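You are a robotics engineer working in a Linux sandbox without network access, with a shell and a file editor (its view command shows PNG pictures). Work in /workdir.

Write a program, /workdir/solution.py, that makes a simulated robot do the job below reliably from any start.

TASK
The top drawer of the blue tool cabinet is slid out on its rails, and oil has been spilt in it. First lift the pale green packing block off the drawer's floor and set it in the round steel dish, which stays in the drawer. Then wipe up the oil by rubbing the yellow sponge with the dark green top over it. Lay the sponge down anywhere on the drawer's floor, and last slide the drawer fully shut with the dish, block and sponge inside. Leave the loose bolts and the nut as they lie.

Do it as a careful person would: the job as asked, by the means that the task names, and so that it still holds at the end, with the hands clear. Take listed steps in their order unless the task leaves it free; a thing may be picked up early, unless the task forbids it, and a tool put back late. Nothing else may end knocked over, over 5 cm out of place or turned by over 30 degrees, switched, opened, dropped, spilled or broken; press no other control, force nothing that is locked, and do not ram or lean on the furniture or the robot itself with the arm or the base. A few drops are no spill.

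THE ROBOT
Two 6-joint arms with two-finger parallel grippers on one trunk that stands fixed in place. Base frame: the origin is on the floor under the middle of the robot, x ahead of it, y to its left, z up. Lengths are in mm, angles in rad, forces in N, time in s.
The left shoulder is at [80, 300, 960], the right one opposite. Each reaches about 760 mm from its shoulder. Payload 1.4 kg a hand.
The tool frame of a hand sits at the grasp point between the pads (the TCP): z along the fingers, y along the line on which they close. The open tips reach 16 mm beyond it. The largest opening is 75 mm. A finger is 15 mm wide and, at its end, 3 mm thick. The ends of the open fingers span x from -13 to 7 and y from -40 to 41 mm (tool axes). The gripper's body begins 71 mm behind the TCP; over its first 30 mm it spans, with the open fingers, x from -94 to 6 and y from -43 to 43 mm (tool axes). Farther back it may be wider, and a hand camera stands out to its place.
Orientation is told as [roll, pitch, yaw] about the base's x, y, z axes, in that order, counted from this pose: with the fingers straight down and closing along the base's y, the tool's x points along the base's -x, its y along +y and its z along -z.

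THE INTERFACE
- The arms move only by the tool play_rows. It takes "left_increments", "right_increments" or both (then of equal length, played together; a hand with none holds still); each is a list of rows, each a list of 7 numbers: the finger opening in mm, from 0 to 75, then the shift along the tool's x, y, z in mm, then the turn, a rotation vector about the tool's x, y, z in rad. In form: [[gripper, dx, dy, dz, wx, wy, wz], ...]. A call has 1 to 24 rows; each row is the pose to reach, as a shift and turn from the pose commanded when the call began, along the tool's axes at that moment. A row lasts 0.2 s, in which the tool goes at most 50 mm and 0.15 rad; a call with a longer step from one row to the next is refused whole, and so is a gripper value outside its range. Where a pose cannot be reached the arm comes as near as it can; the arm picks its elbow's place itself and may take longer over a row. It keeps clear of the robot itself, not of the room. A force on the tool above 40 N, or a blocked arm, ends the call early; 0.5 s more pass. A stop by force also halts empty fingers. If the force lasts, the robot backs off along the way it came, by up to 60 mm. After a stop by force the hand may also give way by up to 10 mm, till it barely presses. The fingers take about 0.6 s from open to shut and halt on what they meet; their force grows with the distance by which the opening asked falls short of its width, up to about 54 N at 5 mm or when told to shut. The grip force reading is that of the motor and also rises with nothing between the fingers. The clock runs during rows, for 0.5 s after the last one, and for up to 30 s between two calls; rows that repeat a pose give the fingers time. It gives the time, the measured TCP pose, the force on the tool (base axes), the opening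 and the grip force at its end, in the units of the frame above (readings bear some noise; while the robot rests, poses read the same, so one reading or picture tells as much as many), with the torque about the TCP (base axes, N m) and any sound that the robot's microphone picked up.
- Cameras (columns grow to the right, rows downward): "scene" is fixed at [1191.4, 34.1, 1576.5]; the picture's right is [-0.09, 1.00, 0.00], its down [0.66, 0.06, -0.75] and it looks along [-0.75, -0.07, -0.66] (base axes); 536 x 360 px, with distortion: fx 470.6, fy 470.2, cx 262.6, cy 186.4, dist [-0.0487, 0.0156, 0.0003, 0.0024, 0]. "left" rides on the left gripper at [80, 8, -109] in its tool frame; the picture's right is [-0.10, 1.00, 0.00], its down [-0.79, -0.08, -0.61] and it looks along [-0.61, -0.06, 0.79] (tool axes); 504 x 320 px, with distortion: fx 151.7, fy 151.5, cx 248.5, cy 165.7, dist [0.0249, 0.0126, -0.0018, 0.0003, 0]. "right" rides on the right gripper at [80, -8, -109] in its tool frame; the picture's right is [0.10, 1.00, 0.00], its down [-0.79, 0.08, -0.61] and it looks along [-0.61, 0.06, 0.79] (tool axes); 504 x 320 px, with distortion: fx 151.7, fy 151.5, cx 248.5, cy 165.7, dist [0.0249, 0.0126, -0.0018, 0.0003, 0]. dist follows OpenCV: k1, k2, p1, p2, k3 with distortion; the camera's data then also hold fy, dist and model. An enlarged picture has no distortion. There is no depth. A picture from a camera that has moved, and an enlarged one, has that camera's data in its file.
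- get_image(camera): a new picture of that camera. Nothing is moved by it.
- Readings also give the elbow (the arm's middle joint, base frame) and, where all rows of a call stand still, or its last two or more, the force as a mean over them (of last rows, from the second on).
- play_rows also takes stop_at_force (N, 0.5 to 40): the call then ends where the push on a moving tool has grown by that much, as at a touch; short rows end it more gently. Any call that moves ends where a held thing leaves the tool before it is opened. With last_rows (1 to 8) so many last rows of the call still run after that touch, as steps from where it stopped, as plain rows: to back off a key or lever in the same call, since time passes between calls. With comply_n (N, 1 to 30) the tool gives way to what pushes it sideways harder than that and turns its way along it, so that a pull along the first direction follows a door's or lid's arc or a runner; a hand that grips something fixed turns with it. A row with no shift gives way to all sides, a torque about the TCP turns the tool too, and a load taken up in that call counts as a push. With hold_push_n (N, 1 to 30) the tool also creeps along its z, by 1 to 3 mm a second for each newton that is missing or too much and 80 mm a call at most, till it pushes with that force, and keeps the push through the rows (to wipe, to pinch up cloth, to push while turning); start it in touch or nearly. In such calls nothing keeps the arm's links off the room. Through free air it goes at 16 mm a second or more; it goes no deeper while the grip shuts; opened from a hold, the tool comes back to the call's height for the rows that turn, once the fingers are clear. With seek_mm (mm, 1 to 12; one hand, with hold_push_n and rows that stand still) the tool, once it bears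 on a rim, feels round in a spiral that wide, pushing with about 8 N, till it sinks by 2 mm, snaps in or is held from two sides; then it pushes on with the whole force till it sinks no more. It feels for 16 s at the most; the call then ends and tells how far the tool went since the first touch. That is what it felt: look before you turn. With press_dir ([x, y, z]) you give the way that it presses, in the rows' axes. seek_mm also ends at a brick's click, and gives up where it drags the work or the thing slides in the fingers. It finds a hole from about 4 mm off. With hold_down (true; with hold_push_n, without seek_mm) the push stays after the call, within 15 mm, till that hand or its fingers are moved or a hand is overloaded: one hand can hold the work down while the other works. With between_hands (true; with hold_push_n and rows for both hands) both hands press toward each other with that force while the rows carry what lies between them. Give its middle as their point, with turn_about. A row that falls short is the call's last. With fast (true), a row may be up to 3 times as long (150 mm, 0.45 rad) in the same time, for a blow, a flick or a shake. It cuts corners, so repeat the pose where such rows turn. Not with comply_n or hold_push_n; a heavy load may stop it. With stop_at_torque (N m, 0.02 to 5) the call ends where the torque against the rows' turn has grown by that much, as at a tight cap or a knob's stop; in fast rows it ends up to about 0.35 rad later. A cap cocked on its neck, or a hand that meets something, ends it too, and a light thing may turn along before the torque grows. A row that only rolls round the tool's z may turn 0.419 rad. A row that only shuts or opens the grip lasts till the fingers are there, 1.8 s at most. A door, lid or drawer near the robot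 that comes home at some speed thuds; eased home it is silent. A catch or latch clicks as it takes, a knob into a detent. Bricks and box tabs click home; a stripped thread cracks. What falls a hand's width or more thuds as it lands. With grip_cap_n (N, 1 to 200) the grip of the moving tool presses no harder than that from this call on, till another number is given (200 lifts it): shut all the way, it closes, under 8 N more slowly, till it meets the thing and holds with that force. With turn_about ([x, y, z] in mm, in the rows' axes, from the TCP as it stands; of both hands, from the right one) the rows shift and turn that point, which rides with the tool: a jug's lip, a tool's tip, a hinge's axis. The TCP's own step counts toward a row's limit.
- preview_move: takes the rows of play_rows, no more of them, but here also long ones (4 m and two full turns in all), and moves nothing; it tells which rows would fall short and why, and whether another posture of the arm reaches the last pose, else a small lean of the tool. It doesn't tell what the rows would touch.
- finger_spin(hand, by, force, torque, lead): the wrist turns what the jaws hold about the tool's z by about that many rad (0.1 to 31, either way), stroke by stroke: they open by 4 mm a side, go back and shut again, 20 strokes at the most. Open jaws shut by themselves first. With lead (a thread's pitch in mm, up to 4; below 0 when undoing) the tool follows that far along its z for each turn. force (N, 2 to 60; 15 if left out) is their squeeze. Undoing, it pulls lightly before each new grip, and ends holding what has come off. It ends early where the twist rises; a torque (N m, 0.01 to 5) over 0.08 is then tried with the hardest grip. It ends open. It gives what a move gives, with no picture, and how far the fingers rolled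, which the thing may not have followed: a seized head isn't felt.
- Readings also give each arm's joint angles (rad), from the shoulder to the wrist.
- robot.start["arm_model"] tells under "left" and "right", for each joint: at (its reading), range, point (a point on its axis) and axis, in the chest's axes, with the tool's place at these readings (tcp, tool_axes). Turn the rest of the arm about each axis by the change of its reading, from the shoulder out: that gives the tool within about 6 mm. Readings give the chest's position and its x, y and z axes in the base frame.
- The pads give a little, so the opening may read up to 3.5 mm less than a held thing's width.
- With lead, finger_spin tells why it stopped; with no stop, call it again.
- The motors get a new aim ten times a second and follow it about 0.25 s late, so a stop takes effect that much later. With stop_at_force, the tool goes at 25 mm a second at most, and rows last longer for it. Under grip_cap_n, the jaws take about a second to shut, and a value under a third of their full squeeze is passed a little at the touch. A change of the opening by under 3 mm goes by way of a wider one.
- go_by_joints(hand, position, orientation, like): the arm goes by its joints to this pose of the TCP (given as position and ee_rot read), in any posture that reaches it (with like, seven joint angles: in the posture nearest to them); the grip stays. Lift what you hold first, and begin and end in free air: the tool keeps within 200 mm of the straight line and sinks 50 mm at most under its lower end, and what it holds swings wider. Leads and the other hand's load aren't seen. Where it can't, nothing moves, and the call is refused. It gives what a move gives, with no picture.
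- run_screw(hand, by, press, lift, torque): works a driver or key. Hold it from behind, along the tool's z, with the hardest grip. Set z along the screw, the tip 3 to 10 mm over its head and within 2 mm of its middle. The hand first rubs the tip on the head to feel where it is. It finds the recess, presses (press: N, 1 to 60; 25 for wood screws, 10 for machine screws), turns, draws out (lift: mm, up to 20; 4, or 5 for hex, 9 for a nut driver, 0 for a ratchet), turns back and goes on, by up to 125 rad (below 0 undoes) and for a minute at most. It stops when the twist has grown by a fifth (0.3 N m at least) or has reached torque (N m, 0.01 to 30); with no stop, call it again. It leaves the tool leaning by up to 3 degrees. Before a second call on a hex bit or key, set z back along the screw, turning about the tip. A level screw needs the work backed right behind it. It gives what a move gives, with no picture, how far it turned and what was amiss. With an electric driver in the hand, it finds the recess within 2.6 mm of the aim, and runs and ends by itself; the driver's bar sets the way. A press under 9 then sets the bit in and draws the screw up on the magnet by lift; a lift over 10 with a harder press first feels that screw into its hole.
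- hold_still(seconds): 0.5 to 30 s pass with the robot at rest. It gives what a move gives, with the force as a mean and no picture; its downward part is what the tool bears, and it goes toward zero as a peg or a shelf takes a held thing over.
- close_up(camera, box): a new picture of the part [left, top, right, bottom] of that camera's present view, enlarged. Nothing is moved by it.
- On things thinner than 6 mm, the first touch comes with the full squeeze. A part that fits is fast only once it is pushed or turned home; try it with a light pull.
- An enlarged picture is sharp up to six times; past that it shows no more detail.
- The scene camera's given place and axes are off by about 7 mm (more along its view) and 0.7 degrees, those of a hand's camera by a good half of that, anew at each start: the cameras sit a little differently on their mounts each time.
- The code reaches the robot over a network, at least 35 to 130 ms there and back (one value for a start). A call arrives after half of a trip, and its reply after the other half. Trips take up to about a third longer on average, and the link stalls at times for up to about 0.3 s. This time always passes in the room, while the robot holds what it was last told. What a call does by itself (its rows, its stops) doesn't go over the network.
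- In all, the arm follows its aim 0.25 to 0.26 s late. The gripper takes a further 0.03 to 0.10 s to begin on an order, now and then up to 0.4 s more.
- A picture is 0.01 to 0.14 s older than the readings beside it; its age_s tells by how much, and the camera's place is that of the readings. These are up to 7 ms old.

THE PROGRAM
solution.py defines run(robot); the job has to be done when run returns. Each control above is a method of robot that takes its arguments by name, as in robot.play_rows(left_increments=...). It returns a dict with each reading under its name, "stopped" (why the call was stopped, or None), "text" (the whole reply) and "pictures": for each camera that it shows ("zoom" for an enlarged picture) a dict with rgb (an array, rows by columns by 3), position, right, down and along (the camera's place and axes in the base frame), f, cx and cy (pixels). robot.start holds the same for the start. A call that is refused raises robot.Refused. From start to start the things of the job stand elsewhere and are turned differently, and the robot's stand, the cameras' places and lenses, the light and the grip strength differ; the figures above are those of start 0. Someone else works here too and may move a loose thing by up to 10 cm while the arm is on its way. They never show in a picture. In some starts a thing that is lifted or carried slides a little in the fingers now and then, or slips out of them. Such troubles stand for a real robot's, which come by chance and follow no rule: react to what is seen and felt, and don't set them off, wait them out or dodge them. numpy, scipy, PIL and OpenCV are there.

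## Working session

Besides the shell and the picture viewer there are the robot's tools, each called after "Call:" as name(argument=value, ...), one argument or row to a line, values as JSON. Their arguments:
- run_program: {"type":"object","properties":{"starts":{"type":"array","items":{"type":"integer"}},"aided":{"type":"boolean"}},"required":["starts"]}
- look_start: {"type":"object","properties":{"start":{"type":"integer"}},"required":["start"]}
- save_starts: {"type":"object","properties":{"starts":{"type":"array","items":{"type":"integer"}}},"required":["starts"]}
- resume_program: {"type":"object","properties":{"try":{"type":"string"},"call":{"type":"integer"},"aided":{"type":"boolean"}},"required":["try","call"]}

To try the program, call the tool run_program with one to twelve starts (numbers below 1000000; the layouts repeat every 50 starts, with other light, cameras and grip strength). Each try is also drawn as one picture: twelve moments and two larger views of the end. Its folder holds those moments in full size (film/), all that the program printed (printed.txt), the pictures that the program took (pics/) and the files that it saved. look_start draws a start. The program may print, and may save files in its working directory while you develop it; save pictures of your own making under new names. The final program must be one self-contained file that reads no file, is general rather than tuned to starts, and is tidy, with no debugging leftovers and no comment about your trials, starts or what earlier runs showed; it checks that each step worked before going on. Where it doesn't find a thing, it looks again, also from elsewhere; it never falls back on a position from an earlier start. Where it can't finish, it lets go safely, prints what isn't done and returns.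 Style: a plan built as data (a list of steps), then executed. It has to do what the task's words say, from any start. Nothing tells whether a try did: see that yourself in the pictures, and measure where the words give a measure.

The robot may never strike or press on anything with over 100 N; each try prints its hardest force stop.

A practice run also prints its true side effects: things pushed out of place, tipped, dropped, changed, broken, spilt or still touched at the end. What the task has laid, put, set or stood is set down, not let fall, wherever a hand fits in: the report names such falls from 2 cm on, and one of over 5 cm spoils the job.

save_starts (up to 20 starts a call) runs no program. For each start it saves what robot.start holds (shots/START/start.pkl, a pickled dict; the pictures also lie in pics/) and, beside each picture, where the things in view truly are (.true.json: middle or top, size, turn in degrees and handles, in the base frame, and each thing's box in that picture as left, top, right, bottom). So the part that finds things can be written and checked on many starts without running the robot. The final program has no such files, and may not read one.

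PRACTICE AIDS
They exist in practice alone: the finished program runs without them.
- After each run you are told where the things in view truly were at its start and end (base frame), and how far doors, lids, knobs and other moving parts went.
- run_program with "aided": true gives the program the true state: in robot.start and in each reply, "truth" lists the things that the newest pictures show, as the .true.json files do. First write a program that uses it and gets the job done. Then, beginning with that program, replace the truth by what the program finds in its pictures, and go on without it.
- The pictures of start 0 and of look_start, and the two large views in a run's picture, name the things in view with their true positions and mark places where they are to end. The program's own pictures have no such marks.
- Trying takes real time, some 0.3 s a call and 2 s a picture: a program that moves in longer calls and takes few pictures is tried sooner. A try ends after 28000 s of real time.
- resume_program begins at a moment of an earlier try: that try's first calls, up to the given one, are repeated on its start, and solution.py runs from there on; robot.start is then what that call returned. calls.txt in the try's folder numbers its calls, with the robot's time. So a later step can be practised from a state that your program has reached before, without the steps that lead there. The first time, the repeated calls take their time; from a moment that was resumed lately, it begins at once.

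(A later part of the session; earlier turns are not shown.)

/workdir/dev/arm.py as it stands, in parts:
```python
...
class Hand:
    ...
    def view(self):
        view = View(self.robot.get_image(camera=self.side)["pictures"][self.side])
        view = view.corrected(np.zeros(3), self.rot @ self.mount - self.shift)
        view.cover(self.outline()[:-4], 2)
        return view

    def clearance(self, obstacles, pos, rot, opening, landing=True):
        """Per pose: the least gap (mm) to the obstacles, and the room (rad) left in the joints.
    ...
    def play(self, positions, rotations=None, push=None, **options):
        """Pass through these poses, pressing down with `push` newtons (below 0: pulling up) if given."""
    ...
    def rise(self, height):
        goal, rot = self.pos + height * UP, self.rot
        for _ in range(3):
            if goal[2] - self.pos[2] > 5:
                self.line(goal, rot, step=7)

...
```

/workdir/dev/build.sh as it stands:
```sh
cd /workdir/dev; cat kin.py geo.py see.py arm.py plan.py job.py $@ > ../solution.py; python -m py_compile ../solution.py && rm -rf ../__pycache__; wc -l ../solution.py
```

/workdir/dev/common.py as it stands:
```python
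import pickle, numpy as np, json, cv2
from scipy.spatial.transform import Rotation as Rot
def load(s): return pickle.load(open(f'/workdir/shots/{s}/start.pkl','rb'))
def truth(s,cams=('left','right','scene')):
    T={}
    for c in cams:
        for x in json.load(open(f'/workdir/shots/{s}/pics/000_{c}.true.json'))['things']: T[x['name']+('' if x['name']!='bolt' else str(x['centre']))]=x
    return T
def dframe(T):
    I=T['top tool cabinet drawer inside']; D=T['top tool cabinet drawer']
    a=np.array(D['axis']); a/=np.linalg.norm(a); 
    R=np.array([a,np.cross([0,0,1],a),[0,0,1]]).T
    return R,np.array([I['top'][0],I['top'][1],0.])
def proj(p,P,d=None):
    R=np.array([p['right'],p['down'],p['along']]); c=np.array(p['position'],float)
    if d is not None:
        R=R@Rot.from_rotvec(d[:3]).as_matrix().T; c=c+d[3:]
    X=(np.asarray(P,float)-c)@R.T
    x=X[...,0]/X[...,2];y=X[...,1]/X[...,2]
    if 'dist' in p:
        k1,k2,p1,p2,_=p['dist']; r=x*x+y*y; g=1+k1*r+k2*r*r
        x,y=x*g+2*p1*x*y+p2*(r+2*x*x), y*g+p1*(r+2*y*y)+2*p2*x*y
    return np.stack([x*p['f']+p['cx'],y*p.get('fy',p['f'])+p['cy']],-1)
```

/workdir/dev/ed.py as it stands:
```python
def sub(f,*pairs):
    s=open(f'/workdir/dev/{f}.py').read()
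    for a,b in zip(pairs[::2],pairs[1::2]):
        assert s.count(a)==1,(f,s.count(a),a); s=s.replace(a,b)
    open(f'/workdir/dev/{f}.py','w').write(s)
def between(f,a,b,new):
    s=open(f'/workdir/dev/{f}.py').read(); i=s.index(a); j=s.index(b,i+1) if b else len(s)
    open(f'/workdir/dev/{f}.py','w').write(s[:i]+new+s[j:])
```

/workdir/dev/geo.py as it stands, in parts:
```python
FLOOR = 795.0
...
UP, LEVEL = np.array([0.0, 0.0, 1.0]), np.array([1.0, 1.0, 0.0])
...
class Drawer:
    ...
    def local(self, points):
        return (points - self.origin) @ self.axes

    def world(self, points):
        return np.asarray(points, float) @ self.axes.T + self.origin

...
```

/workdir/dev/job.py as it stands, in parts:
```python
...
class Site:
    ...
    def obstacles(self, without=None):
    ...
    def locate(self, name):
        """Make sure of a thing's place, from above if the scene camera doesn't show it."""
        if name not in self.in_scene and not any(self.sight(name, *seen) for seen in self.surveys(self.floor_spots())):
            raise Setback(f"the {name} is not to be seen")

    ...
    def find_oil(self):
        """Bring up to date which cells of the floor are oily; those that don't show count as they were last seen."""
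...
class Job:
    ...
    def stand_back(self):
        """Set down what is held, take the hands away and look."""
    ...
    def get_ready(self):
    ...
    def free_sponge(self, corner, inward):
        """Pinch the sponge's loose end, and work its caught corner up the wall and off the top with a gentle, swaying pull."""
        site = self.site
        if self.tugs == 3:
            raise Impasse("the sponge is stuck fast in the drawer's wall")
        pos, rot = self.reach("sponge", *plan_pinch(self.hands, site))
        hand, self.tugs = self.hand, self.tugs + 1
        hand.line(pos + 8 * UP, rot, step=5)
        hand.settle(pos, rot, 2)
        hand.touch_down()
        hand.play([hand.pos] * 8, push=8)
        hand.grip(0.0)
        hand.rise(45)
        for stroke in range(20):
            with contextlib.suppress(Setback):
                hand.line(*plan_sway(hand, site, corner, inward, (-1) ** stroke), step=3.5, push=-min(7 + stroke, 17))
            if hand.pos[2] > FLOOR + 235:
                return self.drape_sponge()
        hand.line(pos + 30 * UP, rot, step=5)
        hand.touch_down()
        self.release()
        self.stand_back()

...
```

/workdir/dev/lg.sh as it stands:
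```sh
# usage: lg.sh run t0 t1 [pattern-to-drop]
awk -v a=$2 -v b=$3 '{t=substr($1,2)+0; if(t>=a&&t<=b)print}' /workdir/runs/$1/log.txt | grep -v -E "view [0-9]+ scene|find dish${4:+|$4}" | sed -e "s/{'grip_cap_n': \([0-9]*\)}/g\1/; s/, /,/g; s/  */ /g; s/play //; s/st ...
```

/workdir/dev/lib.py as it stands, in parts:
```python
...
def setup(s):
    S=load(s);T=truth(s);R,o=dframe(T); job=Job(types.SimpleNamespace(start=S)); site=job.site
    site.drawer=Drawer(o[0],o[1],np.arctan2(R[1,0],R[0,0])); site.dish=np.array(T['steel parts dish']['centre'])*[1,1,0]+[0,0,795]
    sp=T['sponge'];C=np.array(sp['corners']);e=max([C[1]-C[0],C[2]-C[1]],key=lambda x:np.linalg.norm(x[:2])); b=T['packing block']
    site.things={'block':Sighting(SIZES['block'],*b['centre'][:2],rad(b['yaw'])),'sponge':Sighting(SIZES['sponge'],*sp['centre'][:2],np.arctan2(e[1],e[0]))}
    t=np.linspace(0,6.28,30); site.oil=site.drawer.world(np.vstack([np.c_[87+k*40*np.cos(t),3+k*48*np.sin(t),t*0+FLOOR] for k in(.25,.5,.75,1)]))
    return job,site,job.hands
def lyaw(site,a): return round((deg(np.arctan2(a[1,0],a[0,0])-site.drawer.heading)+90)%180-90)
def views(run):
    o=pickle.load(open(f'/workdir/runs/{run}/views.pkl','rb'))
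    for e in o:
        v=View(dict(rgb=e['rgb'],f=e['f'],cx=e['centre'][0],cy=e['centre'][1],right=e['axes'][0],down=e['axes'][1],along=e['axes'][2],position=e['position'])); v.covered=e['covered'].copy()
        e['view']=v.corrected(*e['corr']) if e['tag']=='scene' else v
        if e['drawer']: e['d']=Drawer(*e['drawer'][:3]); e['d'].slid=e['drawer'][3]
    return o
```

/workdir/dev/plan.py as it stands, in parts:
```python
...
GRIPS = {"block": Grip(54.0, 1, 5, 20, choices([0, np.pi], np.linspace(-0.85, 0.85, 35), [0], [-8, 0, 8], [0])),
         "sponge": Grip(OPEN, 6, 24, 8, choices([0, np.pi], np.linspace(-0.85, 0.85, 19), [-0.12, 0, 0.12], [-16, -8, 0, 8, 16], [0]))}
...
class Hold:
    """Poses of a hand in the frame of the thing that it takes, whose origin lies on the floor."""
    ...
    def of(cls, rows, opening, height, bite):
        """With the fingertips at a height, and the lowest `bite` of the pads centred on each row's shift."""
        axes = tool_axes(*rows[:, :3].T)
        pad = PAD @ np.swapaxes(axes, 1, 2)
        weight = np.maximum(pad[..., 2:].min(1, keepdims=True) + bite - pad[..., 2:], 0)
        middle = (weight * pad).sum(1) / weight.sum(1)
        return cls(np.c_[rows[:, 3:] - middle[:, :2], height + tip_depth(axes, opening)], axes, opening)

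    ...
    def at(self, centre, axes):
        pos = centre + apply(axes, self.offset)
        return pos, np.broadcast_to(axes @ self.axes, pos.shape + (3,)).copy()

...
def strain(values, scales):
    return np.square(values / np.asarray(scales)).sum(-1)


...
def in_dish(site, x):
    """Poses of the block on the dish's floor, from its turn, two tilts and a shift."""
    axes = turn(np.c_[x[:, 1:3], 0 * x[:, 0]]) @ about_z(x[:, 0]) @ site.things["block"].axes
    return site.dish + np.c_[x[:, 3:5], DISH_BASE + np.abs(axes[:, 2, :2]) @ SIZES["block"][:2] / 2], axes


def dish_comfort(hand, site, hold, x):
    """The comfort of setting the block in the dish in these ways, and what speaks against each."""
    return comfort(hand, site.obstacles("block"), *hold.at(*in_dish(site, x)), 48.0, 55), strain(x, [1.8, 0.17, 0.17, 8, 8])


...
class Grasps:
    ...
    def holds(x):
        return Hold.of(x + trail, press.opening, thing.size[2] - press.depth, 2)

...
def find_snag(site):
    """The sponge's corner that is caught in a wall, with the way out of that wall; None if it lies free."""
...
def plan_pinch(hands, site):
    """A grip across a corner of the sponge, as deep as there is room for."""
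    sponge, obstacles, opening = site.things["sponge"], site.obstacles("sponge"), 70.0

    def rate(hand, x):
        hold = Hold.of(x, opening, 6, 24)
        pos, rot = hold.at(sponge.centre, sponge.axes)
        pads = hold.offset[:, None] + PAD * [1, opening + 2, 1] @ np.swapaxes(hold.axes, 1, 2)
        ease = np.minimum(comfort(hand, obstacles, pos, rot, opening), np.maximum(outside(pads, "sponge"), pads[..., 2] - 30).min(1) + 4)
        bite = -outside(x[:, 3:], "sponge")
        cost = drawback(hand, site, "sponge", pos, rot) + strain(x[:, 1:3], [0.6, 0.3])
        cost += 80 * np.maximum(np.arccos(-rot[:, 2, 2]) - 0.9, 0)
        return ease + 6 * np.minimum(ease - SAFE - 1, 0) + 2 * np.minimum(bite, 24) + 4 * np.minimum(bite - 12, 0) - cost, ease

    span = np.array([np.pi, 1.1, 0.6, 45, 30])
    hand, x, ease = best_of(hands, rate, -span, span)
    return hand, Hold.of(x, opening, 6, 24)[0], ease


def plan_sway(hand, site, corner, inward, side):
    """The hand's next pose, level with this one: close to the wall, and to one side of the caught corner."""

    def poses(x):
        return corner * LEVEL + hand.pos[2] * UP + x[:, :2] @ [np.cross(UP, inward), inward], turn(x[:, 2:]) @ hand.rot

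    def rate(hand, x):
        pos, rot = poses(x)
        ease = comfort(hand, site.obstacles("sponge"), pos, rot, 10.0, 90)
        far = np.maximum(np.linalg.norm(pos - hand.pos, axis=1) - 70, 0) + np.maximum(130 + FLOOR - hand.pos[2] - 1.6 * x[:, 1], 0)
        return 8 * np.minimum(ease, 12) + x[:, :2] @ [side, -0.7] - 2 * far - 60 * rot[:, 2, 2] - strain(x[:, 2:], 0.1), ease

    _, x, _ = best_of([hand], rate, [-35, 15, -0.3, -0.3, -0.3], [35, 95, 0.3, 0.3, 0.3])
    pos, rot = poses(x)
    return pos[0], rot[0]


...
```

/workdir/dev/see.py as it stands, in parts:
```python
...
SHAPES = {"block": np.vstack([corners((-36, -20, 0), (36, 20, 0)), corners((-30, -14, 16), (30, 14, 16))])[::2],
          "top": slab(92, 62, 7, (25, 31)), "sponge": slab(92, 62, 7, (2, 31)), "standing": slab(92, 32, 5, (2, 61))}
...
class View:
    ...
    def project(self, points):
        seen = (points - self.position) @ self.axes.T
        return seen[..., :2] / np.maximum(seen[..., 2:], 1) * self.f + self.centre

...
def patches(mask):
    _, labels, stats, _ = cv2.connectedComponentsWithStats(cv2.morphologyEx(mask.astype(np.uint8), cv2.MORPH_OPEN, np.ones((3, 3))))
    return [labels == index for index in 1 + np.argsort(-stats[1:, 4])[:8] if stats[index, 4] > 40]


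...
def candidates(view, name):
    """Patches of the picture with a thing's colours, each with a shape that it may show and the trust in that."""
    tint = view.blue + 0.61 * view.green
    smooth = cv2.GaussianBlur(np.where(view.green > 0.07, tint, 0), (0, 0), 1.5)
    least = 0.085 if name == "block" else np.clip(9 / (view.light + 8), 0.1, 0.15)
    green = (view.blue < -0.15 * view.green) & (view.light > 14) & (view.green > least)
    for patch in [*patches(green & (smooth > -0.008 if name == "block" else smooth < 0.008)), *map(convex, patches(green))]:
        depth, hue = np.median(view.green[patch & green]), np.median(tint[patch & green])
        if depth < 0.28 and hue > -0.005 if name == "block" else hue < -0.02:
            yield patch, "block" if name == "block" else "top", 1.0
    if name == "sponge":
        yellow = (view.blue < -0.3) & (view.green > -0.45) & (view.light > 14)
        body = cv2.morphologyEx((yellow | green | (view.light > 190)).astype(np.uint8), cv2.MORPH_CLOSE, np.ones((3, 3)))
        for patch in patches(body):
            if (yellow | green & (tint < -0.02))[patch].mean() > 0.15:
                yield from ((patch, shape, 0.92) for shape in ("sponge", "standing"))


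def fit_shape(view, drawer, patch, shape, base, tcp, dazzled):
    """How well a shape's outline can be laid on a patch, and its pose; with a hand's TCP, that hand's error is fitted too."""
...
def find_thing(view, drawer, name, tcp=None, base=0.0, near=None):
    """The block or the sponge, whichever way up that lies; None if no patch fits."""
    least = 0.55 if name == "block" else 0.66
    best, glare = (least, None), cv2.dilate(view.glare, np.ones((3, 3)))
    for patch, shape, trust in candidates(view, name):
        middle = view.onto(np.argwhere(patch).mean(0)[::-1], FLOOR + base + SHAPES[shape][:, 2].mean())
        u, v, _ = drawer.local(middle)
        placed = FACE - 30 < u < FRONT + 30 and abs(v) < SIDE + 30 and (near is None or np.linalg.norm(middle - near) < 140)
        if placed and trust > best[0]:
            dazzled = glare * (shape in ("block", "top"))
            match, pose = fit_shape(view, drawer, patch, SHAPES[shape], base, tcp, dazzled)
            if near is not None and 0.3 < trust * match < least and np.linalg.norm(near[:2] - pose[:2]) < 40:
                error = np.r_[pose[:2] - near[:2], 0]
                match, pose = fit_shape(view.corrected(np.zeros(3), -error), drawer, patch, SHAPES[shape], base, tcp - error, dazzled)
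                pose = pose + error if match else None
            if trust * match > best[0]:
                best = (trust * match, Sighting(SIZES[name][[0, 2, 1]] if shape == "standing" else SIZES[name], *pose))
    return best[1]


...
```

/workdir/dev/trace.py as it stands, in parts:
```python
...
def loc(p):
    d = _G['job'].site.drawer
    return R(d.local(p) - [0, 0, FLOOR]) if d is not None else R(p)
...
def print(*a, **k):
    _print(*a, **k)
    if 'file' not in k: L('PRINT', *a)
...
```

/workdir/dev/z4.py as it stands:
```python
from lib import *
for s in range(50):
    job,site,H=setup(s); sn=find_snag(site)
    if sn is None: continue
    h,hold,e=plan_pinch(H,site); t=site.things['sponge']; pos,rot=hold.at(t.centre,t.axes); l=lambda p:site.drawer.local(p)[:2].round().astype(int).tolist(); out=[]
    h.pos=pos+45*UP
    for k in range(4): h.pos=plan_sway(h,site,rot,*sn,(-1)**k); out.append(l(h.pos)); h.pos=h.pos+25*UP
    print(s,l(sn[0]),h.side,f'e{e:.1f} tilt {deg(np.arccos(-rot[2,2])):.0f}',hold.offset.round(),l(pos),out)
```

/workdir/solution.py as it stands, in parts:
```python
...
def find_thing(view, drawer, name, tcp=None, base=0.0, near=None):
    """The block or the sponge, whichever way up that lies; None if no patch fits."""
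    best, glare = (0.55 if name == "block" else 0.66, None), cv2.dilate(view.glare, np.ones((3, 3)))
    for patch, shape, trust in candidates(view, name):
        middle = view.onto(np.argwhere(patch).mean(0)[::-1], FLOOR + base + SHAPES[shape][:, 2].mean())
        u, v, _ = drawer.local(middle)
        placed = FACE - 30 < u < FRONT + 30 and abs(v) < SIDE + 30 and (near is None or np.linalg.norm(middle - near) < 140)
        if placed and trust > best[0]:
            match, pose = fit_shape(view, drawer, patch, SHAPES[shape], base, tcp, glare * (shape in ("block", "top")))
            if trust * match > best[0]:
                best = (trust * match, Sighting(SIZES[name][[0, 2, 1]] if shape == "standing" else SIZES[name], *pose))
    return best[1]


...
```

```bash
cd /workdir/dev; cat > z6.py <<'E'
from lib import *
o=views(sys.argv[1]); name=sys.argv[2]; ims=[]
for i in map(int,sys.argv[3:]):
    e=o[i]; v=e['view']; d=e['d']; im=cv2.resize(e['rgb'][:,:,::-1],None,fx=3,fy=3,interpolation=cv2.INTER_CUBIC); im=cv2.convertScaleAbs(im,alpha=1.6)
    def line(P,c): cv2.polylines(im,[(v.project(P)*3+1).astype(np.int32)],True,c,1)
    for z in (FLOOR+28,897): line(d.world([[u,300,z] for u in np.linspace(0,200,20)]+[[201,vv,z] for vv in np.linspace(300,100,20)]+[[201,vv,z] for vv in np.linspace(100,300,20)]),(255,255,0))
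    c,a=e['things'][name]; sh=SHAPES['top' if name=='sponge' else 'block']; sh=sh[len(sh)//2:]; line(sh@a.T+c,(0,0,255))
    r=find_thing(v,d,name,e.get('pos'),near=c if 'pos' in e else None)
    if r: line(r.world(sh),(255,0,255)); print(d.local(r.centre).round(),lyaw(types.SimpleNamespace(drawer=d),r.axes),r.size)
    ims.append(im[100:700,400:1100])
cv2.imwrite('v.png',np.hstack(ims))
E
python z6.py 041_start29 sponge 16 18; grep -E "mount" ../runs/041_start29/log.txt
```

```text
[ 93. 279. 795.] 28 [90. 60. 31.]
[ 83. 276. 795.] 27 [90. 60. 31.]
[13]  mount left [-3.2, -7.3, -3.1]
[24]  mount right [-2.3, -2.8, -1.5]
```

View /workdir/dev/v.png

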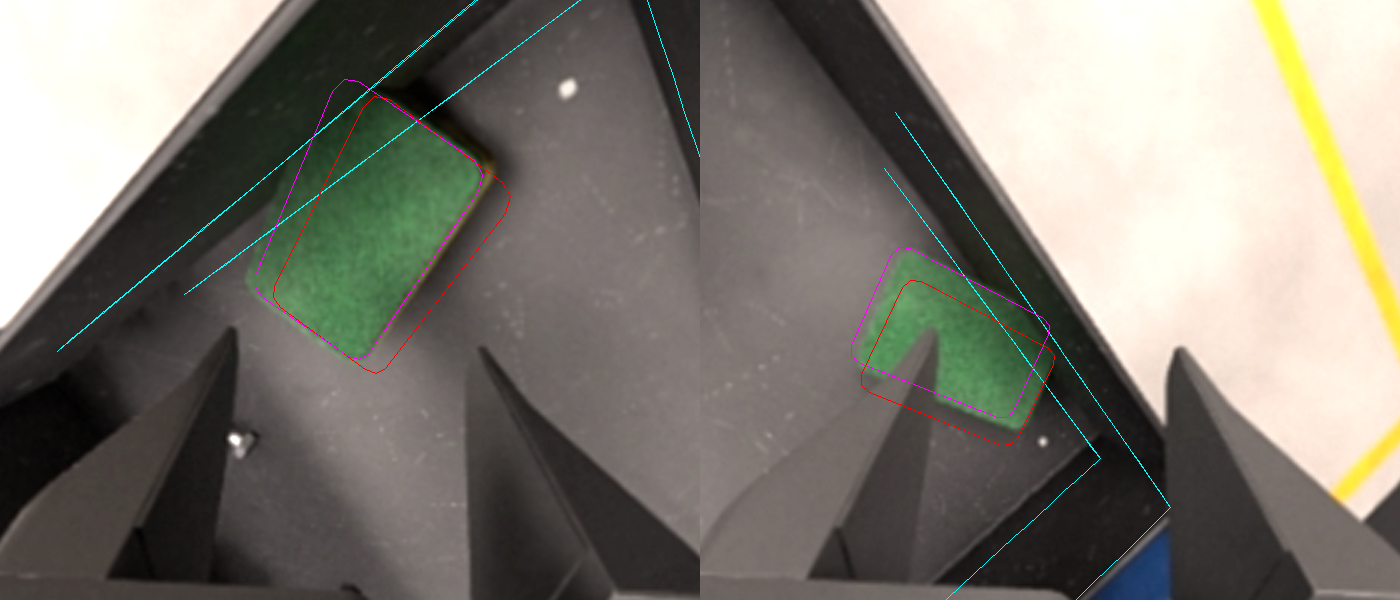

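```bash
cd /workdir/dev; cat > z7.py <<'E'
from lib import *
o=views(sys.argv[1]); name=sys.argv[2]; ims=[]
e=o[int(sys.argv[3])]; v=e['view']
for patch,shape,trust in list(candidates(v,name))[:3]:
    im=cv2.convertScaleAbs(e['rgb'][:,:,::-1],alpha=1.6); cv2.drawContours(im,cv2.findContours(patch.astype(np.uint8),cv2.RETR_EXTERNAL,cv2.CHAIN_APPROX_NONE)[0],-1,(0,0,255),1); ims.append(im[:220,130:370])
ims.append(cv2.cvtColor(np.clip(v.green*400,0,255).astype(np.uint8),cv2.COLOR_GRAY2BGR)[:220,130:370])
cv2.imwrite('v.png',cv2.resize(np.hstack(ims),None,fx=1.4,fy=1.4))
print(v.light[40:120:6,250].round(), v.green[40:120:6,250].round(2))
E
python z7.py 041_start29 sponge 16
```

```text
[16. 17. 18. 19. 19. 21. 26. 32. 35. 40. 46. 51. 55. 59.] [0.13 0.13 0.13 0.11 0.19 0.44 0.45 0.47 0.49 0.5  0.5  0.48 0.48 0.48]
```

View /workdir/dev/v.png

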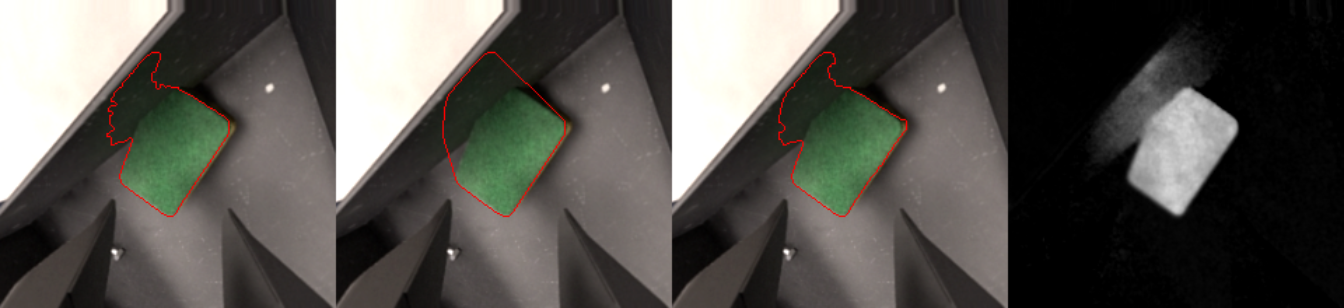

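```bash
cd /workdir/dev; python - <<'E'
from ed import *
between('see','            dazzled = glare *','            if trust * match > best[0]','''            match, pose = fit_shape(view, drawer, patch, SHAPES[shape], base, tcp, glare * (shape in ("block", "top")))
''')
sub('see','''    least = 0.55 if name == "block" else 0.66
    best, glare = (least, None), cv2''','''    best, glare = (0.55 if name == "block" else 0.66, None), cv2''',
'''        if depth < 0.28 and hue > -0.005 if name == "block" else hue < -0.02:
            yield patch, "block" if name == "block" else "top", 1.0
''','''        if name == "block" and depth < 0.28 and hue > -0.005:
            yield patch, "block", 1.0
        if name == "sponge" and hue < -0.02:
            vivid = patch & (view.green > 0.55 * np.percentile(view.green[patch], 80))
            yield from ((part, "top", 1.0) for part in [patch, *patches(vivid)[:1]])
''')
E
cat > z8.py <<'E'
from lib import *
import glob
old={}; exec(''.join(open(f'/workdir/dev/old/v5/{n}.py').read() for n in 'kin geo see'.split()),old)
n=0;t=0
for run in sys.argv[1:]:
  for p in sorted(glob.glob(f'/workdir/runs/{run}*/views.pkl')):
    o=views(p.split('/')[3])
    for i,e in enumerate(o):
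        if 'd' not in e or 'sponge' not in e['things'] or e['d'].slid>100: continue
        v,d=e['view'],e['d']; t0=time.time(); a=find_thing(v,d,'sponge',e.get('pos')); t+=time.time()-t0; b=old['find_thing'](v,d,'sponge',e.get('pos')); n+=1
        if (a is None)!=(b is None) or (a and (np.linalg.norm(a.centre[:2]-b.centre[:2])>4 or a.size[2]!=b.size[2])):
            print(p.split('/')[3],i,e['tag'],'new',a and (d.local(a.centre)[:2].round(),a.size[2]),'old',b and (d.local(b.centre)[:2].round(),b.size[2]),'known',d.local(e['things']['sponge'][0])[:2].round())
print(n,t/n)
E
OMP_NUM_THREADS=1 python z8.py 041 033 2>&1 | tail -30
```

```text
041_start18 13 right new (array([128., 254.]), np.float64(31.0)) old (array([132., 251.]), np.float64(31.0)) known [130. 252.]
041_start29 16 right new (array([ 93., 283.]), np.float64(31.0)) old None known [ 98. 269.]
041_start37 17 right new (array([120., 250.]), np.float64(31.0)) old (array([128., 244.]), np.float64(31.0)) known [135. 254.]
041_start43 5 scene new (array([134., 259.]), np.float64(31.0)) old (array([133., 255.]), np.float64(31.0)) known [133. 255.]
041_start43 9 scene new (array([134., 259.]), np.float64(31.0)) old (array([133., 255.]), np.float64(31.0)) known [133. 255.]
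041_start43 11 right new (array([117., 271.]), np.float64(31.0)) old (array([127., 258.]), np.float64(31.0)) known [133. 255.]
033_start0 11 left new (array([60., 98.]), np.float64(31.0)) old (array([ 63., 108.]), np.float64(31.0)) known [ 60. 141.]
033_start26 46 left new (array([-12., 259.]), np.float64(31.0)) old (array([ -6., 255.]), np.float64(31.0)) known [ 31. 230.]
033_start39 6 left new (array([115., 218.]), np.float64(31.0)) old (array([113., 222.]), np.float64(31.0)) known [121. 203.]
251 0.12227690362360373
```

```bash
cd /workdir/dev; python - <<'E'
from ed import *
sub('see','''            vivid = patch & (view.green > 0.55 * np.percentile(view.green[patch], 80))
            yield from ((part, "top", 1.0) for part in [patch, *patches(vivid)[:1]])
''','''            yield patch, "top", 1.0
            for vivid in patches(patch & (view.green > 0.55 * np.percentile(view.green[patch], 80)))[:1]:
                yield vivid, "top", 0.85
''')
E
OMP_NUM_THREADS=1 python z8.py 041 033 2>&1 | tail -30; sed -i 's/h.pos=pos+45\*UP/h.pos=pos+45*UP; h.rot=rot/; s/h.pos=plan_sway(h,site,rot,\*sn,(-1)\*\*k); out.append(l(h.pos));/h.pos,h.rot=plan_sway(h,site,*sn,(-1)**k); out.append(l(h.pos)+[round(deg(np.arccos(-h.rot[2,2])))]);/; s/range(4)/range(5)/' z4.py; OMP_NUM_THREADS=1 python z4.py
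```

```text
041_start29 16 right new (array([ 93., 283.]), np.float64(31.0)) old None known [ 98. 269.]
041_start43 11 right new (array([124., 263.]), np.float64(31.0)) old (array([127., 258.]), np.float64(31.0)) known [133. 255.]
033_start0 11 left new (array([60., 98.]), np.float64(31.0)) old (array([ 63., 108.]), np.float64(31.0)) known [ 60. 141.]
251 0.07164251376908139
1 [201, 199] right e2.3 tilt 43 [-27. -10.  40.] [142, 177] [[137, 164, 45], [136, 234, 52], [168, 172, 43], [186, 234, 41], [186, 164, 36]]
9 [201, 166] left e-0.1 tilt 63 [ 39. -24.  39.] [155, 157] [[170, 131, 67], [169, 176, 83], [174, 131, 72], [186, 178, 86], [186, 131, 74]]
18 [122, 300] right e5.7 tilt 40 [-17.  -8.  39.] [126, 237] [[129, 268, 51], [87, 270, 53], [145, 282, 45], [87, 285, 57], [157, 285, 46]]
29 [122, 300] right e5.8 tilt 38 [-26.   2.  37.] [72, 256] [[87, 270, 34], [87, 274, 25], [156, 285, 12], [87, 285, 16], [157, 285, 15]]
37 [134, 300] right e4.6 tilt 43 [-18.  -9.  40.] [130, 235] [[130, 270, 53], [99, 269, 52], [145, 285, 46], [99, 285, 54], [169, 285, 44]]
41 [201, 257] right e4.9 tilt 60 [-40.  18.  36.] [145, 191] [[149, 222, 64], [148, 270, 71], [171, 222, 65], [179, 291, 65], [186, 222, 55]]
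43 [154, 300] right e5.0 tilt 37 [-21. -16.  38.] [123, 230] [[128, 268, 50], [119, 270, 49], [138, 285, 47], [119, 285, 50], [189, 285, 40]]
```

```bash
cd /workdir/dev; cat > e17.py <<'E'

def run(robot):
    try:
        job = Job(robot); job.get_ready(); site = job.site
        for _ in range(4):
            try:
                job.stand_back(); site.locate('sponge'); site.find_oil(); snag = find_snag(site)
                print(_G['t'], loc(site.things['sponge'].centre), snag and loc(snag[0]))
                if snag is None: break
                job.free_sponge(*snag)
            except Setback as e: print(e)
            except Impasse as e: print(e); break
    finally: pickle.dump(_views, open('views.pkl', 'wb')); pickle.dump(_moves, open('moves.pkl', 'wb'))
E
sh build.sh trace.py e17.py
```

```text
1634 ../solution.py
```

Call:
run_program(
  starts=[29,37,68],
  aided=true,
)

```text
start 29: the program ran to its end; ended at 179 s after 92 calls; force stops 0; side effects: sponge was laid on the spill, not wiped over it; picture: runs/042_start29/film.png
truly, at the start (base frame, mm): packing block middle [453.0, 152.0, 803.0], turned 73.0 degrees; steel parts dish middle [506.0, 299.0, 816.0], turned 15.0 degrees; sponge middle [510.0, -176.0, 811.0]; top tool cabinet drawer inside top [606.0, 90.0, 795.0], turned -90.0 degrees; top tool cabinet drawer middle [505.0, 90.0, 838.0], slid to 375.0 (shut 0.0, open 375.0); bolt middle [682.0, 180.0, 803.0], turned -86.0 degrees; nut middle [669.0, 41.0, 799.0], turned -70.0 degrees; bolt middle [667.0, -125.0, 803.0], turned -61.0 degrees; index card middle [880.0, 250.0, 961.0], turned -90.0 degrees
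truly, at the end (base frame, mm): packing block middle [454.0, 152.0, 803.0], turned 73.0 degrees; steel parts dish middle [507.0, 299.0, 816.0], turned 15.0 degrees; sponge middle [505.0, -73.0, 811.0]; top tool cabinet drawer inside top [607.0, 90.0, 795.0], turned -90.0 degrees; top tool cabinet drawer middle [506.0, 90.0, 838.0], slid to 374.3 (shut 0.0, open 375.0)
truly, parts that move: top tool cabinet drawer slides from 0 (shut) to 375 (open) mm: 375 at the start, 374.3 to 375 on the way, 374.3 at the end; second tool cabinet drawer slides from 0 (shut) to 375 (open) mm: 0 at the start, 0 to 0 on the way, 0 at the end
23.7 [98, 269, 0] [125, 300, 0]
105.2 [90, 248, 0] [95, 300, 0]
178.2 [104, 165, 0] None

start 37: the program ran to its end; ended at 117 s after 67 calls; force stops 0; side effects: sponge was laid on the spill, not wiped over it; picture: runs/042_start37/film.png
truly, at the start (base frame, mm): packing block middle [429.0, 18.0, 803.0], turned -45.0 degrees; steel parts dish middle [355.0, 143.0, 816.0], turned -147.0 degrees; sponge middle [663.0, -206.0, 811.0]; top tool cabinet drawer inside top [577.0, 68.0, 795.0], turned -45.0 degrees; top tool cabinet drawer middle [506.0, -3.0, 838.0], slid to 375.0 (shut 0.0, open 375.0); bolt middle [568.0, 185.0, 803.0], turned -41.0 degrees; index card middle [658.0, 375.0, 961.0], turned -45.0 degrees; nut middle [656.0, 78.0, 799.0], turned -25.0 degrees; second tool cabinet drawer middle [771.0, 262.0, 687.0], slid to 0.0 (shut 0.0, open 375.0); plastic cup middle [806.0, 240.0, 1010.0], turned -45.0 degrees
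truly, at the end (base frame, mm): packing block middle [429.0, 18.0, 803.0], turned -45.0 degrees; steel parts dish middle [355.0, 143.0, 816.0], turned -147.0 degrees; sponge middle [663.0, -206.0, 811.0]; top tool cabinet drawer inside top [577.0, 68.0, 795.0], turned -45.0 degrees; top tool cabinet drawer middle [506.0, -3.0, 838.0], slid to 374.9 (shut 0.0, open 375.0); index card middle [658.0, 375.0, 961.0], turned -45.0 degrees; bolt middle [568.0, 185.0, 803.0], turned -41.0 degrees
truly, parts that move: top tool cabinet drawer slides from 0 (shut) to 375 (open) mm: 375 at the start, 374.8 to 375 on the way, 374.9 at the end; second tool cabinet drawer slides from 0 (shut) to 375 (open) mm: 0 at the start, 0 to 0 on the way, 0 at the end
23.7 [135, 254, 0] [137, 300, 0]
113.0 [135, 254, 0] [137, 300, 0]
no hand has room at the sponge
113.0 [135, 254, 0] [137, 300, 0]
no hand has room at the sponge
113.0 [135, 254, 0] [137, 300, 0]
no hand has room at the sponge

start 68: the program ran to its end; ended at 419 s after 182 calls; force stops 0; side effects: sponge was laid on the spill, not wiped over it; picture: runs/042_start68/film.png
truly, at the start (base frame, mm): packing block middle [414.0, 16.0, 803.0], turned -136.0 degrees; steel parts dish middle [366.0, 158.0, 816.0], turned -144.0 degrees; sponge middle [668.0, -203.0, 812.0]; top tool cabinet drawer inside top [577.0, 68.0, 795.0], turned -45.0 degrees; top tool cabinet drawer middle [506.0, -3.0, 838.0], slid to 375.0 (shut 0.0, open 375.0); bolt middle [568.0, 185.0, 803.0], turned -41.0 degrees; index card middle [658.0, 375.0, 961.0], turned -45.0 degrees; nut middle [656.0, 78.0, 799.0], turned -25.0 degrees; second tool cabinet drawer middle [771.0, 262.0, 687.0], slid to 0.0 (shut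 0.0, open 375.0); plastic cup middle [806.0, 240.0, 1010.0], turned -45.0 degrees
truly, at the end (base frame, mm): packing block middle [422.0, 23.0, 803.0], turned -136.0 degrees; steel parts dish middle [374.0, 166.0, 816.0], turned -144.0 degrees; sponge middle [679.0, -193.0, 814.0]; top tool cabinet drawer inside top [584.0, 75.0, 795.0], turned -45.0 degrees; top tool cabinet drawer middle [513.0, 4.0, 838.0], slid to 364.7 (shut 0.0, open 375.0); index card middle [658.0, 375.0, 961.0], turned -45.0 degrees; bolt middle [575.0, 192.0, 803.0], turned -41.0 degrees
truly, parts that move: top tool cabinet drawer slides from 0 (shut) to 375 (open) mm: 375 at the start, 364.7 to 375 on the way, 364.7 at the end; second tool cabinet drawer slides from 0 (shut) to 375 (open) mm: 0 at the start, 0 to 0 on the way, 0 at the end
24.2 [128, 252, 0] [125, 300, 0]
150.1 [126, 251, 0] [123, 300, 0]
282.4 [120, 251, 0] [117, 300, 0]
417.5 [113, 251, 0] [110, 300, 0]
the sponge is stuck fast in the drawer's wall
```

```bash
cd /workdir; f(){ sh dev/lg.sh $1 $2 $3 "register|view|find|slid|oil" | sed 's/the right arm stopped: //; s/ (right hand): the arm was//; s/ push//; s/ err / e/; s/ w / w/; s/ F / F/' | tr '\n' ';' | sed 's/; *\[/ ;[/g'; echo; echo; }; f 042_start29 44 100; f 042_start37 45 105; f 042_start68 45 140
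```

```text
[45] r 6 [76,256,46] e[0,0,2] w70.0 F[-3,-2,1]  ;[46] r 2 [75,256,37] e[-1,0,1] w70.0 F[4,4,0]  ;[48] r 7 [75,257,29] e[0,1,-8] w70.0 F[2,4,3]  ;[50] r 7 [74,258,27] e[0,0,-2] w70.0 F[-2,-1,5]  ;[52] r 8 [73,258,22] e[-1,1,-4] w70.4 F[-2,1,7]  ;[55] r 6 g200 [75,264,25] e[2,6,3] w9.6 F[-4,-1,7]  ;[57] r 7 [78,263,33] e[3,-1,-38] w9.6 F[-3,-2,-1]  ;[58] r 6 [79,262,56] e[4,-2,-14] w9.2 F[2,1,-3]  ;[60] r 3 [75,262,73] e[0,-3,3] w9.2 F[-7,-5,-2]  ;[66] r 27 [95,276,151] e[5,11,78] w8.8 F[6,1,-4]  ;[68] r 7 [95,284,195] e[5,-1,44] w8.4 F[3,3,2]  ;[73] r 19 [158,291,263] e[-2,6,68] w8.4 F[2,0,0]  ;[73] plan_aside 0.9s [67,225,36] tilt 32 roll 20 ease 4.1 ;[75] r 8 [139,276,259] e[28,23,34] w8.4 F[-4,-4,-3]  ;[76] r 15 [135,274,254] e[24,21,29] w8.4 F[-2,-2,-1]  ;[79] r 11 [111,255,158] e[0,1,1] w8.4 F[-5,-4,-1]  ;[86] r 26 [69,225,40] e[1,0,-1] w8.4 F[-8,-6,0]  ;[87] r 7 [64,224,31] e[-4,-2,-8] w8.4 F[-1,-1,3]  ;[89] r 7 [63,224,30] e[-1,0,-2] w8.4 F[-1,-1,5]  ;[92] r 6 g200 [61,222,26] e[-2,-2,-3] w70.0 F[-1,-1,3]  ;[92] r 2 [62,223,28] e[0,1,-8] w70.0 F[-3,-2,1]  ;[94] r 2 [64,224,30] e[2,1,-8] w70.0 F[1,1,0]  ;[96] r 7 [69,226,53] e[5,3,-9] w70.0 F[0,0,-1]  ;[98] r 8 [72,229,102] e[3,2,0] w70.0 F[5,4,-2] ;

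[46] r 6 [130,234,51] e[-2,3,11] w69.7 F[-5,-1,3]  ;[47] r 3 [131,234,47] e[-1,3,6] w69.7 F[-3,-1,4]  ;[48] r 2 [132,234,46] e[0,3,5] w69.7 F[2,3,3]  ;[49] r 2 [131,231,43] e[-1,0,2] w69.7 F[-1,-1,5]  ;[51] r 7 [131,231,41] e[0,1,-2] w69.7 F[-2,-2,5]  ;[53] r 8 [131,233,36] e[0,2,-5] w69.5 F[-4,-1,9]  ;[56] r 6 g200 [134,231,26] e[4,-2,-10] w0.0 F[-5,-1,6]  ;[58] r 7 [140,227,34] e[5,-4,-37] w0.0 F[-1,0,-1]  ;[60] r 6 [135,228,63] e[1,-3,-8] w0.0 F[4,3,-2]  ;[61] r 2 [135,231,69] e[1,-1,-2] w0.0 F[3,1,-2]  ;[64] r 10 [124,258,118] e[-3,-4,48] w0.0 F[-6,-2,0]  ;[66] r 11 [106,272,136] e[4,2,18] w0.0 F[1,2,-3]  ;[69] r 10 [132,285,178] e[-4,0,42] w0.0 F[-4,-2,-2]  ;[72] r 12 [110,285,225] e[8,0,47] w0.0 F[2,1,-1]  ;[77] r 18 [169,290,312] e[-3,5,87] w0.0 F[6,2,2]  ;[77] plan_aside 0.7s [44,114,40] tilt 44 roll -29 ease 4.1 ;[80] r 10 [65,132,228] e[14,-3,8] w0.0 F[-7,-6,-3]  ;[83] r 12 [43,137,121] e[1,0,1] w0.0 F[6,4,1]  ;[87] r 17 [44,115,44] e[-1,2,0] w0.0 F[-1,-1,2]  ;[89] r 7 [43,115,24] e[0,-1,-21] w0.0 F[1,0,2]  ;[91] r 7 [42,115,10] e[-1,0,-14] w0.0 F[-4,-4,3]  ;[93] r 7 [40,115,10] e[-2,0,1] w0.0 F[-3,-2,6]  ;[95] r 6 g200 [18,118,37] e[-22,3,27] w69.8 F[4,3,6]  ;[96] r 2 [18,118,37] e[0,0,-10] w70.0 F[6,4,3]  ;[97] r 2 [21,118,36] e[3,0,-11] w70.0 F[6,4,1]  ;[98] r 2 [26,116,35] e[5,-2,-11] w70.0 F[3,3,-1]  ;[99] r 2 [32,115,33] e[6,-1,-12] w70.4 F[6,4,-3]  ;[100] r 2 [38,114,31] e[6,-1,-12] w70.4 F[0,0,-2]  ;[101] r 2 [42,113,34] e[5,-1,-8] w70.4 F[2,1,-2]  ;[103] r 8 [54,95,67] e[-4,2,6] w70.4 F[5,2,-2]  ;[105] r 8 [56,93,112] e[2,-1,-6] w70.4 F[0,-1,-1] ;

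[45] r 3 [126,234,39] e[-1,1,1] w69.8 F[7,4,0]  ;[47] r 7 [124,236,37] e[-2,1,-2] w69.8 F[3,3,3]  ;[49] r 8 [123,236,36] e[-1,1,-1] w69.8 F[1,2,7]  ;[52] r 6 g200 [117,238,34] e[-7,2,-2] w12.7 F[-6,-1,5]  ;[54] r 7 [125,234,46] e[8,-4,-33] w12.4 F[-6,-3,0]  ;[56] r 5 [122,235,52] e[5,-3,-26] w12.4 F[-6,-3,-2]  ;[57] r 4 [121,235,65] e[4,-3,-14] w12.4 F[-8,-5,-6]  ;[60] r 9 [126,245,78] e[-5,-14,13] w12.4 F[10,6,-5]  ;[64] r 13 [123,244,68] e[33,-23,-9] w12.4 F[-2,1,-1] row 13 blocked;  ;[67] r 13 [129,249,86] e[-1,-12,18] w12.4 F[-8,-2,-6]  ;[71] r 13 [125,245,70] e[35,-25,-16] w12.4 F[-2,1,-1] row 13 blocked;  ;[75] r 16 [132,247,99] e[3,-16,28] w11.5 F[-7,-5,-8]  ;[80] r 15 [132,245,87] e[42,-25,-12] w11.5 F[-4,-2,-3] row 15 blocked;  ;[82] r 10 [129,253,99] e[10,-17,12] w11.5 F[-6,-2,-7]  ;[86] r 13 [133,248,88] e[43,-23,-11] w11.5 F[-10,-3,-4] row 13 blocked;  ;[89] r 11 [130,252,103] e[12,-18,15] w11.5 F[-6,-4,-9]  ;[94] r 14 [136,247,93] e[46,-24,-10] w11.5 F[-7,-3,-4] row 14 blocked;  ;[97] r 12 [133,252,107] e[17,-18,14] w11.5 F[-6,-4,-10]  ;[101] r 14 [136,246,95] e[46,-25,-12] w11.2 F[-8,-3,-6] row 14 blocked;  ;[104] r 12 [132,251,108] e[17,-19,13] w11.5 F[-3,-4,-12]  ;[108] r 14 [138,247,95] e[48,-24,-13] w11.2 F[-10,-4,-6] row 14 blocked;  ;[112] r 13 [134,251,110] e[20,-19,16] w11.2 F[-5,-3,-11]  ;[116] r 14 [138,247,96] e[48,-24,-15] w11.2 F[-9,-4,-6] row 14 blocked;  ;[119] r 12 [133,252,109] e[20,-18,13] w11.2 F[-6,-4,-11]  ;[123] r 14 [138,247,95] e[48,-24,-13] w11.2 F[-10,-4,-6] row 14 blocked;  ;[127] r 14 [135,251,111] e[20,-20,16] w11.2 F[-5,-4,-10]  ;[131] r 15 [138,247,97] e[48,-24,-15] w11.2 F[-8,-4,-7] row 15 blocked;  ;[134] r 13 [120,241,77] e[-6,7,10] w11.2 F[-12,-6,-2]  ;[136] r 7 [118,241,68] e[-2,0,-10] w11.2 F[-16,-7,0]  ;[138] r 7 [116,242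,62] e[-2,1,-5] w11.2 F[7,4,0] ;
```

```bash
cd /workdir/dev; python - <<'E'
from ed import *
sub('plan','''np.linalg.norm(pos - hand.pos, axis=1) - 70, 0)''','''np.linalg.norm(pos - hand.pos, axis=1) - 30, 0)''',
'''[-35, 15, -0.3, -0.3, -0.3], [35, 95, 0.3, 0.3, 0.3])''','''[-60, 15, -0.2, -0.2, -0.2], [60, 110, 0.2, 0.2, 0.2])''',
'''def plan_sway(hand, site, corner, inward, side):
    """The hand's next pose, level with this one: close to the wall, and to one side of the caught corner."""''',
'''def plan_tug(hand, site, corner, inward):
    """The next pose of a hand that pulls the sponge up: level with this one, and nearer to being over the caught corner."""''',
'''+ x[:, :2] @ [side, -0.7] - 2 * far - 60 * rot[:, 2, 2] - strain(x[:, 2:], 0.1), ease''','''- 0.7 * np.linalg.norm(x[:, :2], axis=1) - 2 * far - 90 * rot[:, 2, 2] - strain(x[:, 2:], 0.1), ease''',
'''    return hand, Hold.of(x, opening, 6, 24)[0], ease
''','''    return hand, Hold.of(x, opening, 6, 24)[0], ease + 2
''')
between('job','        hand.rise(45)\n        for stroke','            if hand.pos[2] > FLOOR + 235','''        level = hand.pos[2]
        hand.rise(45)
        for stroke in range(20):
            rising, level, pull = hand.pos[2] > level + 12, hand.pos[2], -min(7 + 1.5 * stroke, 20)
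            with contextlib.suppress(Setback):
                if rising:
                    hand.line(*plan_tug(hand, site, corner, inward), step=3.5, push=pull)
                else:
                    hand.play(hand.pos + np.outer(10 * np.sin(np.arange(1, 13) * np.pi / 6), np.cross(UP, inward)), push=pull)
''')
E
sed -i 's/plan_sway(h,site,\*sn,(-1)\*\*k)/plan_tug(h,site,*sn)/' z4.py; OMP_NUM_THREADS=1 python z4.py; cat f9.py; cat > z9.py <<'E'
from lib import *
for s in (35,26,34,2,27):
    job,site,H=setup(s); l=lambda p:site.drawer.local(p)[:2].round()
    print(s,'dish',site.dish.round(),l(site.dish),'block',l(site.things['block'].centre),'sponge',l(site.things['sponge'].centre))
    grip=GRIPS['block']; holds=Hold.of(grip.rows,grip.opening,grip.height,grip.bite); turns=np.linspace(-np.pi,np.pi,25)
    star = np.array([[0, 0], [1, 0], [0, 1], [-1, 0], [0, -1]])
    ways = np.array([[angle, *0.2 * tilt, *12 * shift] for angle in turns for tilt in star for shift in star])
    for h in H:
        e,c=dish_comfort(h,site,holds[:,None],ways); i,j=np.unravel_index(e.argmax(),e.shape)
        p,r=holds[i].at(*in_dish(site,ways[j:j+1]))
        print('  ',h.side,e.max().round(1),(e.max(1)>0).sum(),grip.rows[i].round(2),ways[j].round(2),h.clearance(site.obstacles('block'),p,r,48.),np.linalg.norm(site.dish[:2]-h.kin.base[:2]).round())
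E
python z9.py
```

```text
1 [201, 199] right e4.3 tilt 43 [-27. -10.  40.] [142, 177] [[135, 191, 44], [130, 185, 43], [160, 189, 36], [186, 198, 34], [186, 198, 34]]
9 [201, 166] left e1.9 tilt 63 [ 39. -24.  39.] [155, 157] [[168, 132, 66], [170, 139, 69], [172, 140, 70], [181, 147, 74], [186, 151, 77]]
18 [122, 300] right e7.7 tilt 40 [-17.  -8.  39.] [126, 237] [[119, 267, 45], [113, 270, 45], [125, 285, 45], [128, 285, 46], [128, 285, 49]]
29 [122, 300] right e7.8 tilt 38 [-26.   2.  37.] [72, 256] [[71, 270, 28], [80, 273, 19], [108, 285, 15], [123, 285, 13], [123, 285, 15]]
37 [134, 300] right e6.6 tilt 43 [-18.  -9.  40.] [130, 235] [[120, 263, 45], [116, 270, 46], [132, 285, 45], [139, 285, 45], [140, 285, 47]]
41 [201, 257] right e6.9 tilt 60 [-40.  18.  36.] [145, 191] [[143, 221, 60], [142, 234, 59], [164, 249, 57], [179, 248, 51], [186, 254, 50]]
43 [154, 300] right e7.0 tilt 37 [-21. -16.  38.] [123, 230] [[121, 260, 45], [117, 269, 47], [138, 284, 46], [158, 285, 43], [159, 285, 44]]
from lib import *
class Fl:
    def posts(s,d): return [(*d.world([u,v,0])[:2],r,12.) for u,v,r in((-76,-90,32),(-62,215,32),(-63,49,11))]
    def room(s,P,d): return np.full(P.shape[:-1],99.)
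def desc(h,hold,e): return f"{h.side[0]} e{e:.0f} t{deg(np.arccos(-hold.axes[2,2])):.0f} r{deg(np.arcsin(hold.axes[2,1])):.0f}"
name=sys.argv[1]
for s in eval(sys.argv[2]):
    job,site,H=setup(s); site.floor=Fl(); l=lambda p:','.join(map(str,site.drawer.local(p)[:2].round().astype(int))); t0=time.time()
    if name=='sponge': site.things['block'].centre=site.dish
    b=site.things[name]; out=f"{s:2d} {l(b.centre)} {lyaw(site,b.axes)}"
    for k in range(6):
        g=Grasps(H,site,name)
        if not g.options: out+=' NONE'; break
        p=g.best()
        if p[2]>=5: out+=' = '+desc(*p); break
        way=plan_route(site,name,g.prospects)
        if len(way)<2: out+=' STAY '+desc(*p); break
        q,goals=plan_drag(H,site,name,way,PRESSES[name].stroke)
        if not goals or q[2]<4: out+=' STUCK '+desc(*q); break
        cs=[x-b.axes@q[1].offset for x in goals]; pts=np.vstack([np.linspace(a,c,9) for a,c in zip([b.centre]+cs,cs)]); dry=gap_to(site.oil,name,pts,b.axes)
        out+=f" | {desc(*q)} {' '.join(map(l,cs))}"+(f' dry {dry[0]:.0f}/{dry.min():.0f}' if name=='block' else ''); b.centre=cs[-1]
    print(out,f'{time.time()-t0:.0f}s',flush=True)
35 dish [677.  66. 795.] [ 124. -185.] block [146. -52.] sponge [139. 140.]
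   left -60.9 0 [ 0.  -0.7  0.   8.   0. ] [ -3.14   0.    -0.2  -12.     0.  ] (array([-17.47702622]), array([0.14182294])) 660.0
   right -15.8 0 [ 0.   -0.85  0.   -8.    0.  ] [ -2.09   0.    -0.2    0.   -12.  ] (array([-0.65756258]), array([0.03772562])) 717.0
26 dish [651. 149. 795.] [ 101. -226.] block [157. -71.] sponge [ 34. 225.]
   left 15.0 44 [ 0.   -0.85  0.    8.    0.  ] [  0.52  -0.2    0.     0.   -12.  ] (array([15.17927043]), array([0.17540427])) 610.0
   right -91.9 0 [ 3.14 -0.85  0.    8.    0.  ] [ -2.36   0.    -0.2  -12.     0.  ] (array([-1.62463225]), array([-0.07771771])) 742.0
34 dish [655.  98. 795.] [  62. -192.] block [136. -54.] sponge [ 55. 221.]
   left 15.0 44 [ 0.   -0.85  0.   -8.    0.  ] [-1.31 -0.2   0.   12.    0.  ] (array([15.35614836]), array([0.1633975])) 628.0
   right -10.5 0 [ 0.   -0.85  0.   -8.    0.  ] [ -0.79   0.    -0.2    0.   -12.  ] (array([1.05674246]), array([0.04158608])) 716.0
2 dish [665. 208. 795.] [  83. -227.] block [140. -69.] sponge [ 69. 229.]
   left 15.0 54 [ 0.   -0.85  0.   -8.    0.  ] [ 2.62  0.    0.   12.    0.  ] (array([16.48941099]), array([0.23101349])) 612.0
   right -251.7 0 [ 0.   -0.85  0.   -8.    0.  ] [ -3.14   0.    -0.2    0.   -12.  ] (array([1.41404872]), array([-0.33511497])) 790.0
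27 dish [672. 193. 795.] [  67. -221.] block [148. -74.] sponge [ 48. 242.]
   left 15.0 52 [ 0.   -0.85  0.   -8.    0.  ] [ 1.57  0.    0.   12.    0.  ] (array([16.43841612]), array([0.18214271])) 621.0
   right -237.5 0 [ 0.   -0.85  0.   -8.    0.  ] [  2.09   0.    -0.2    0.   -12.  ] (array([1.77591948]), array([-0.31490706])) 786.0
```

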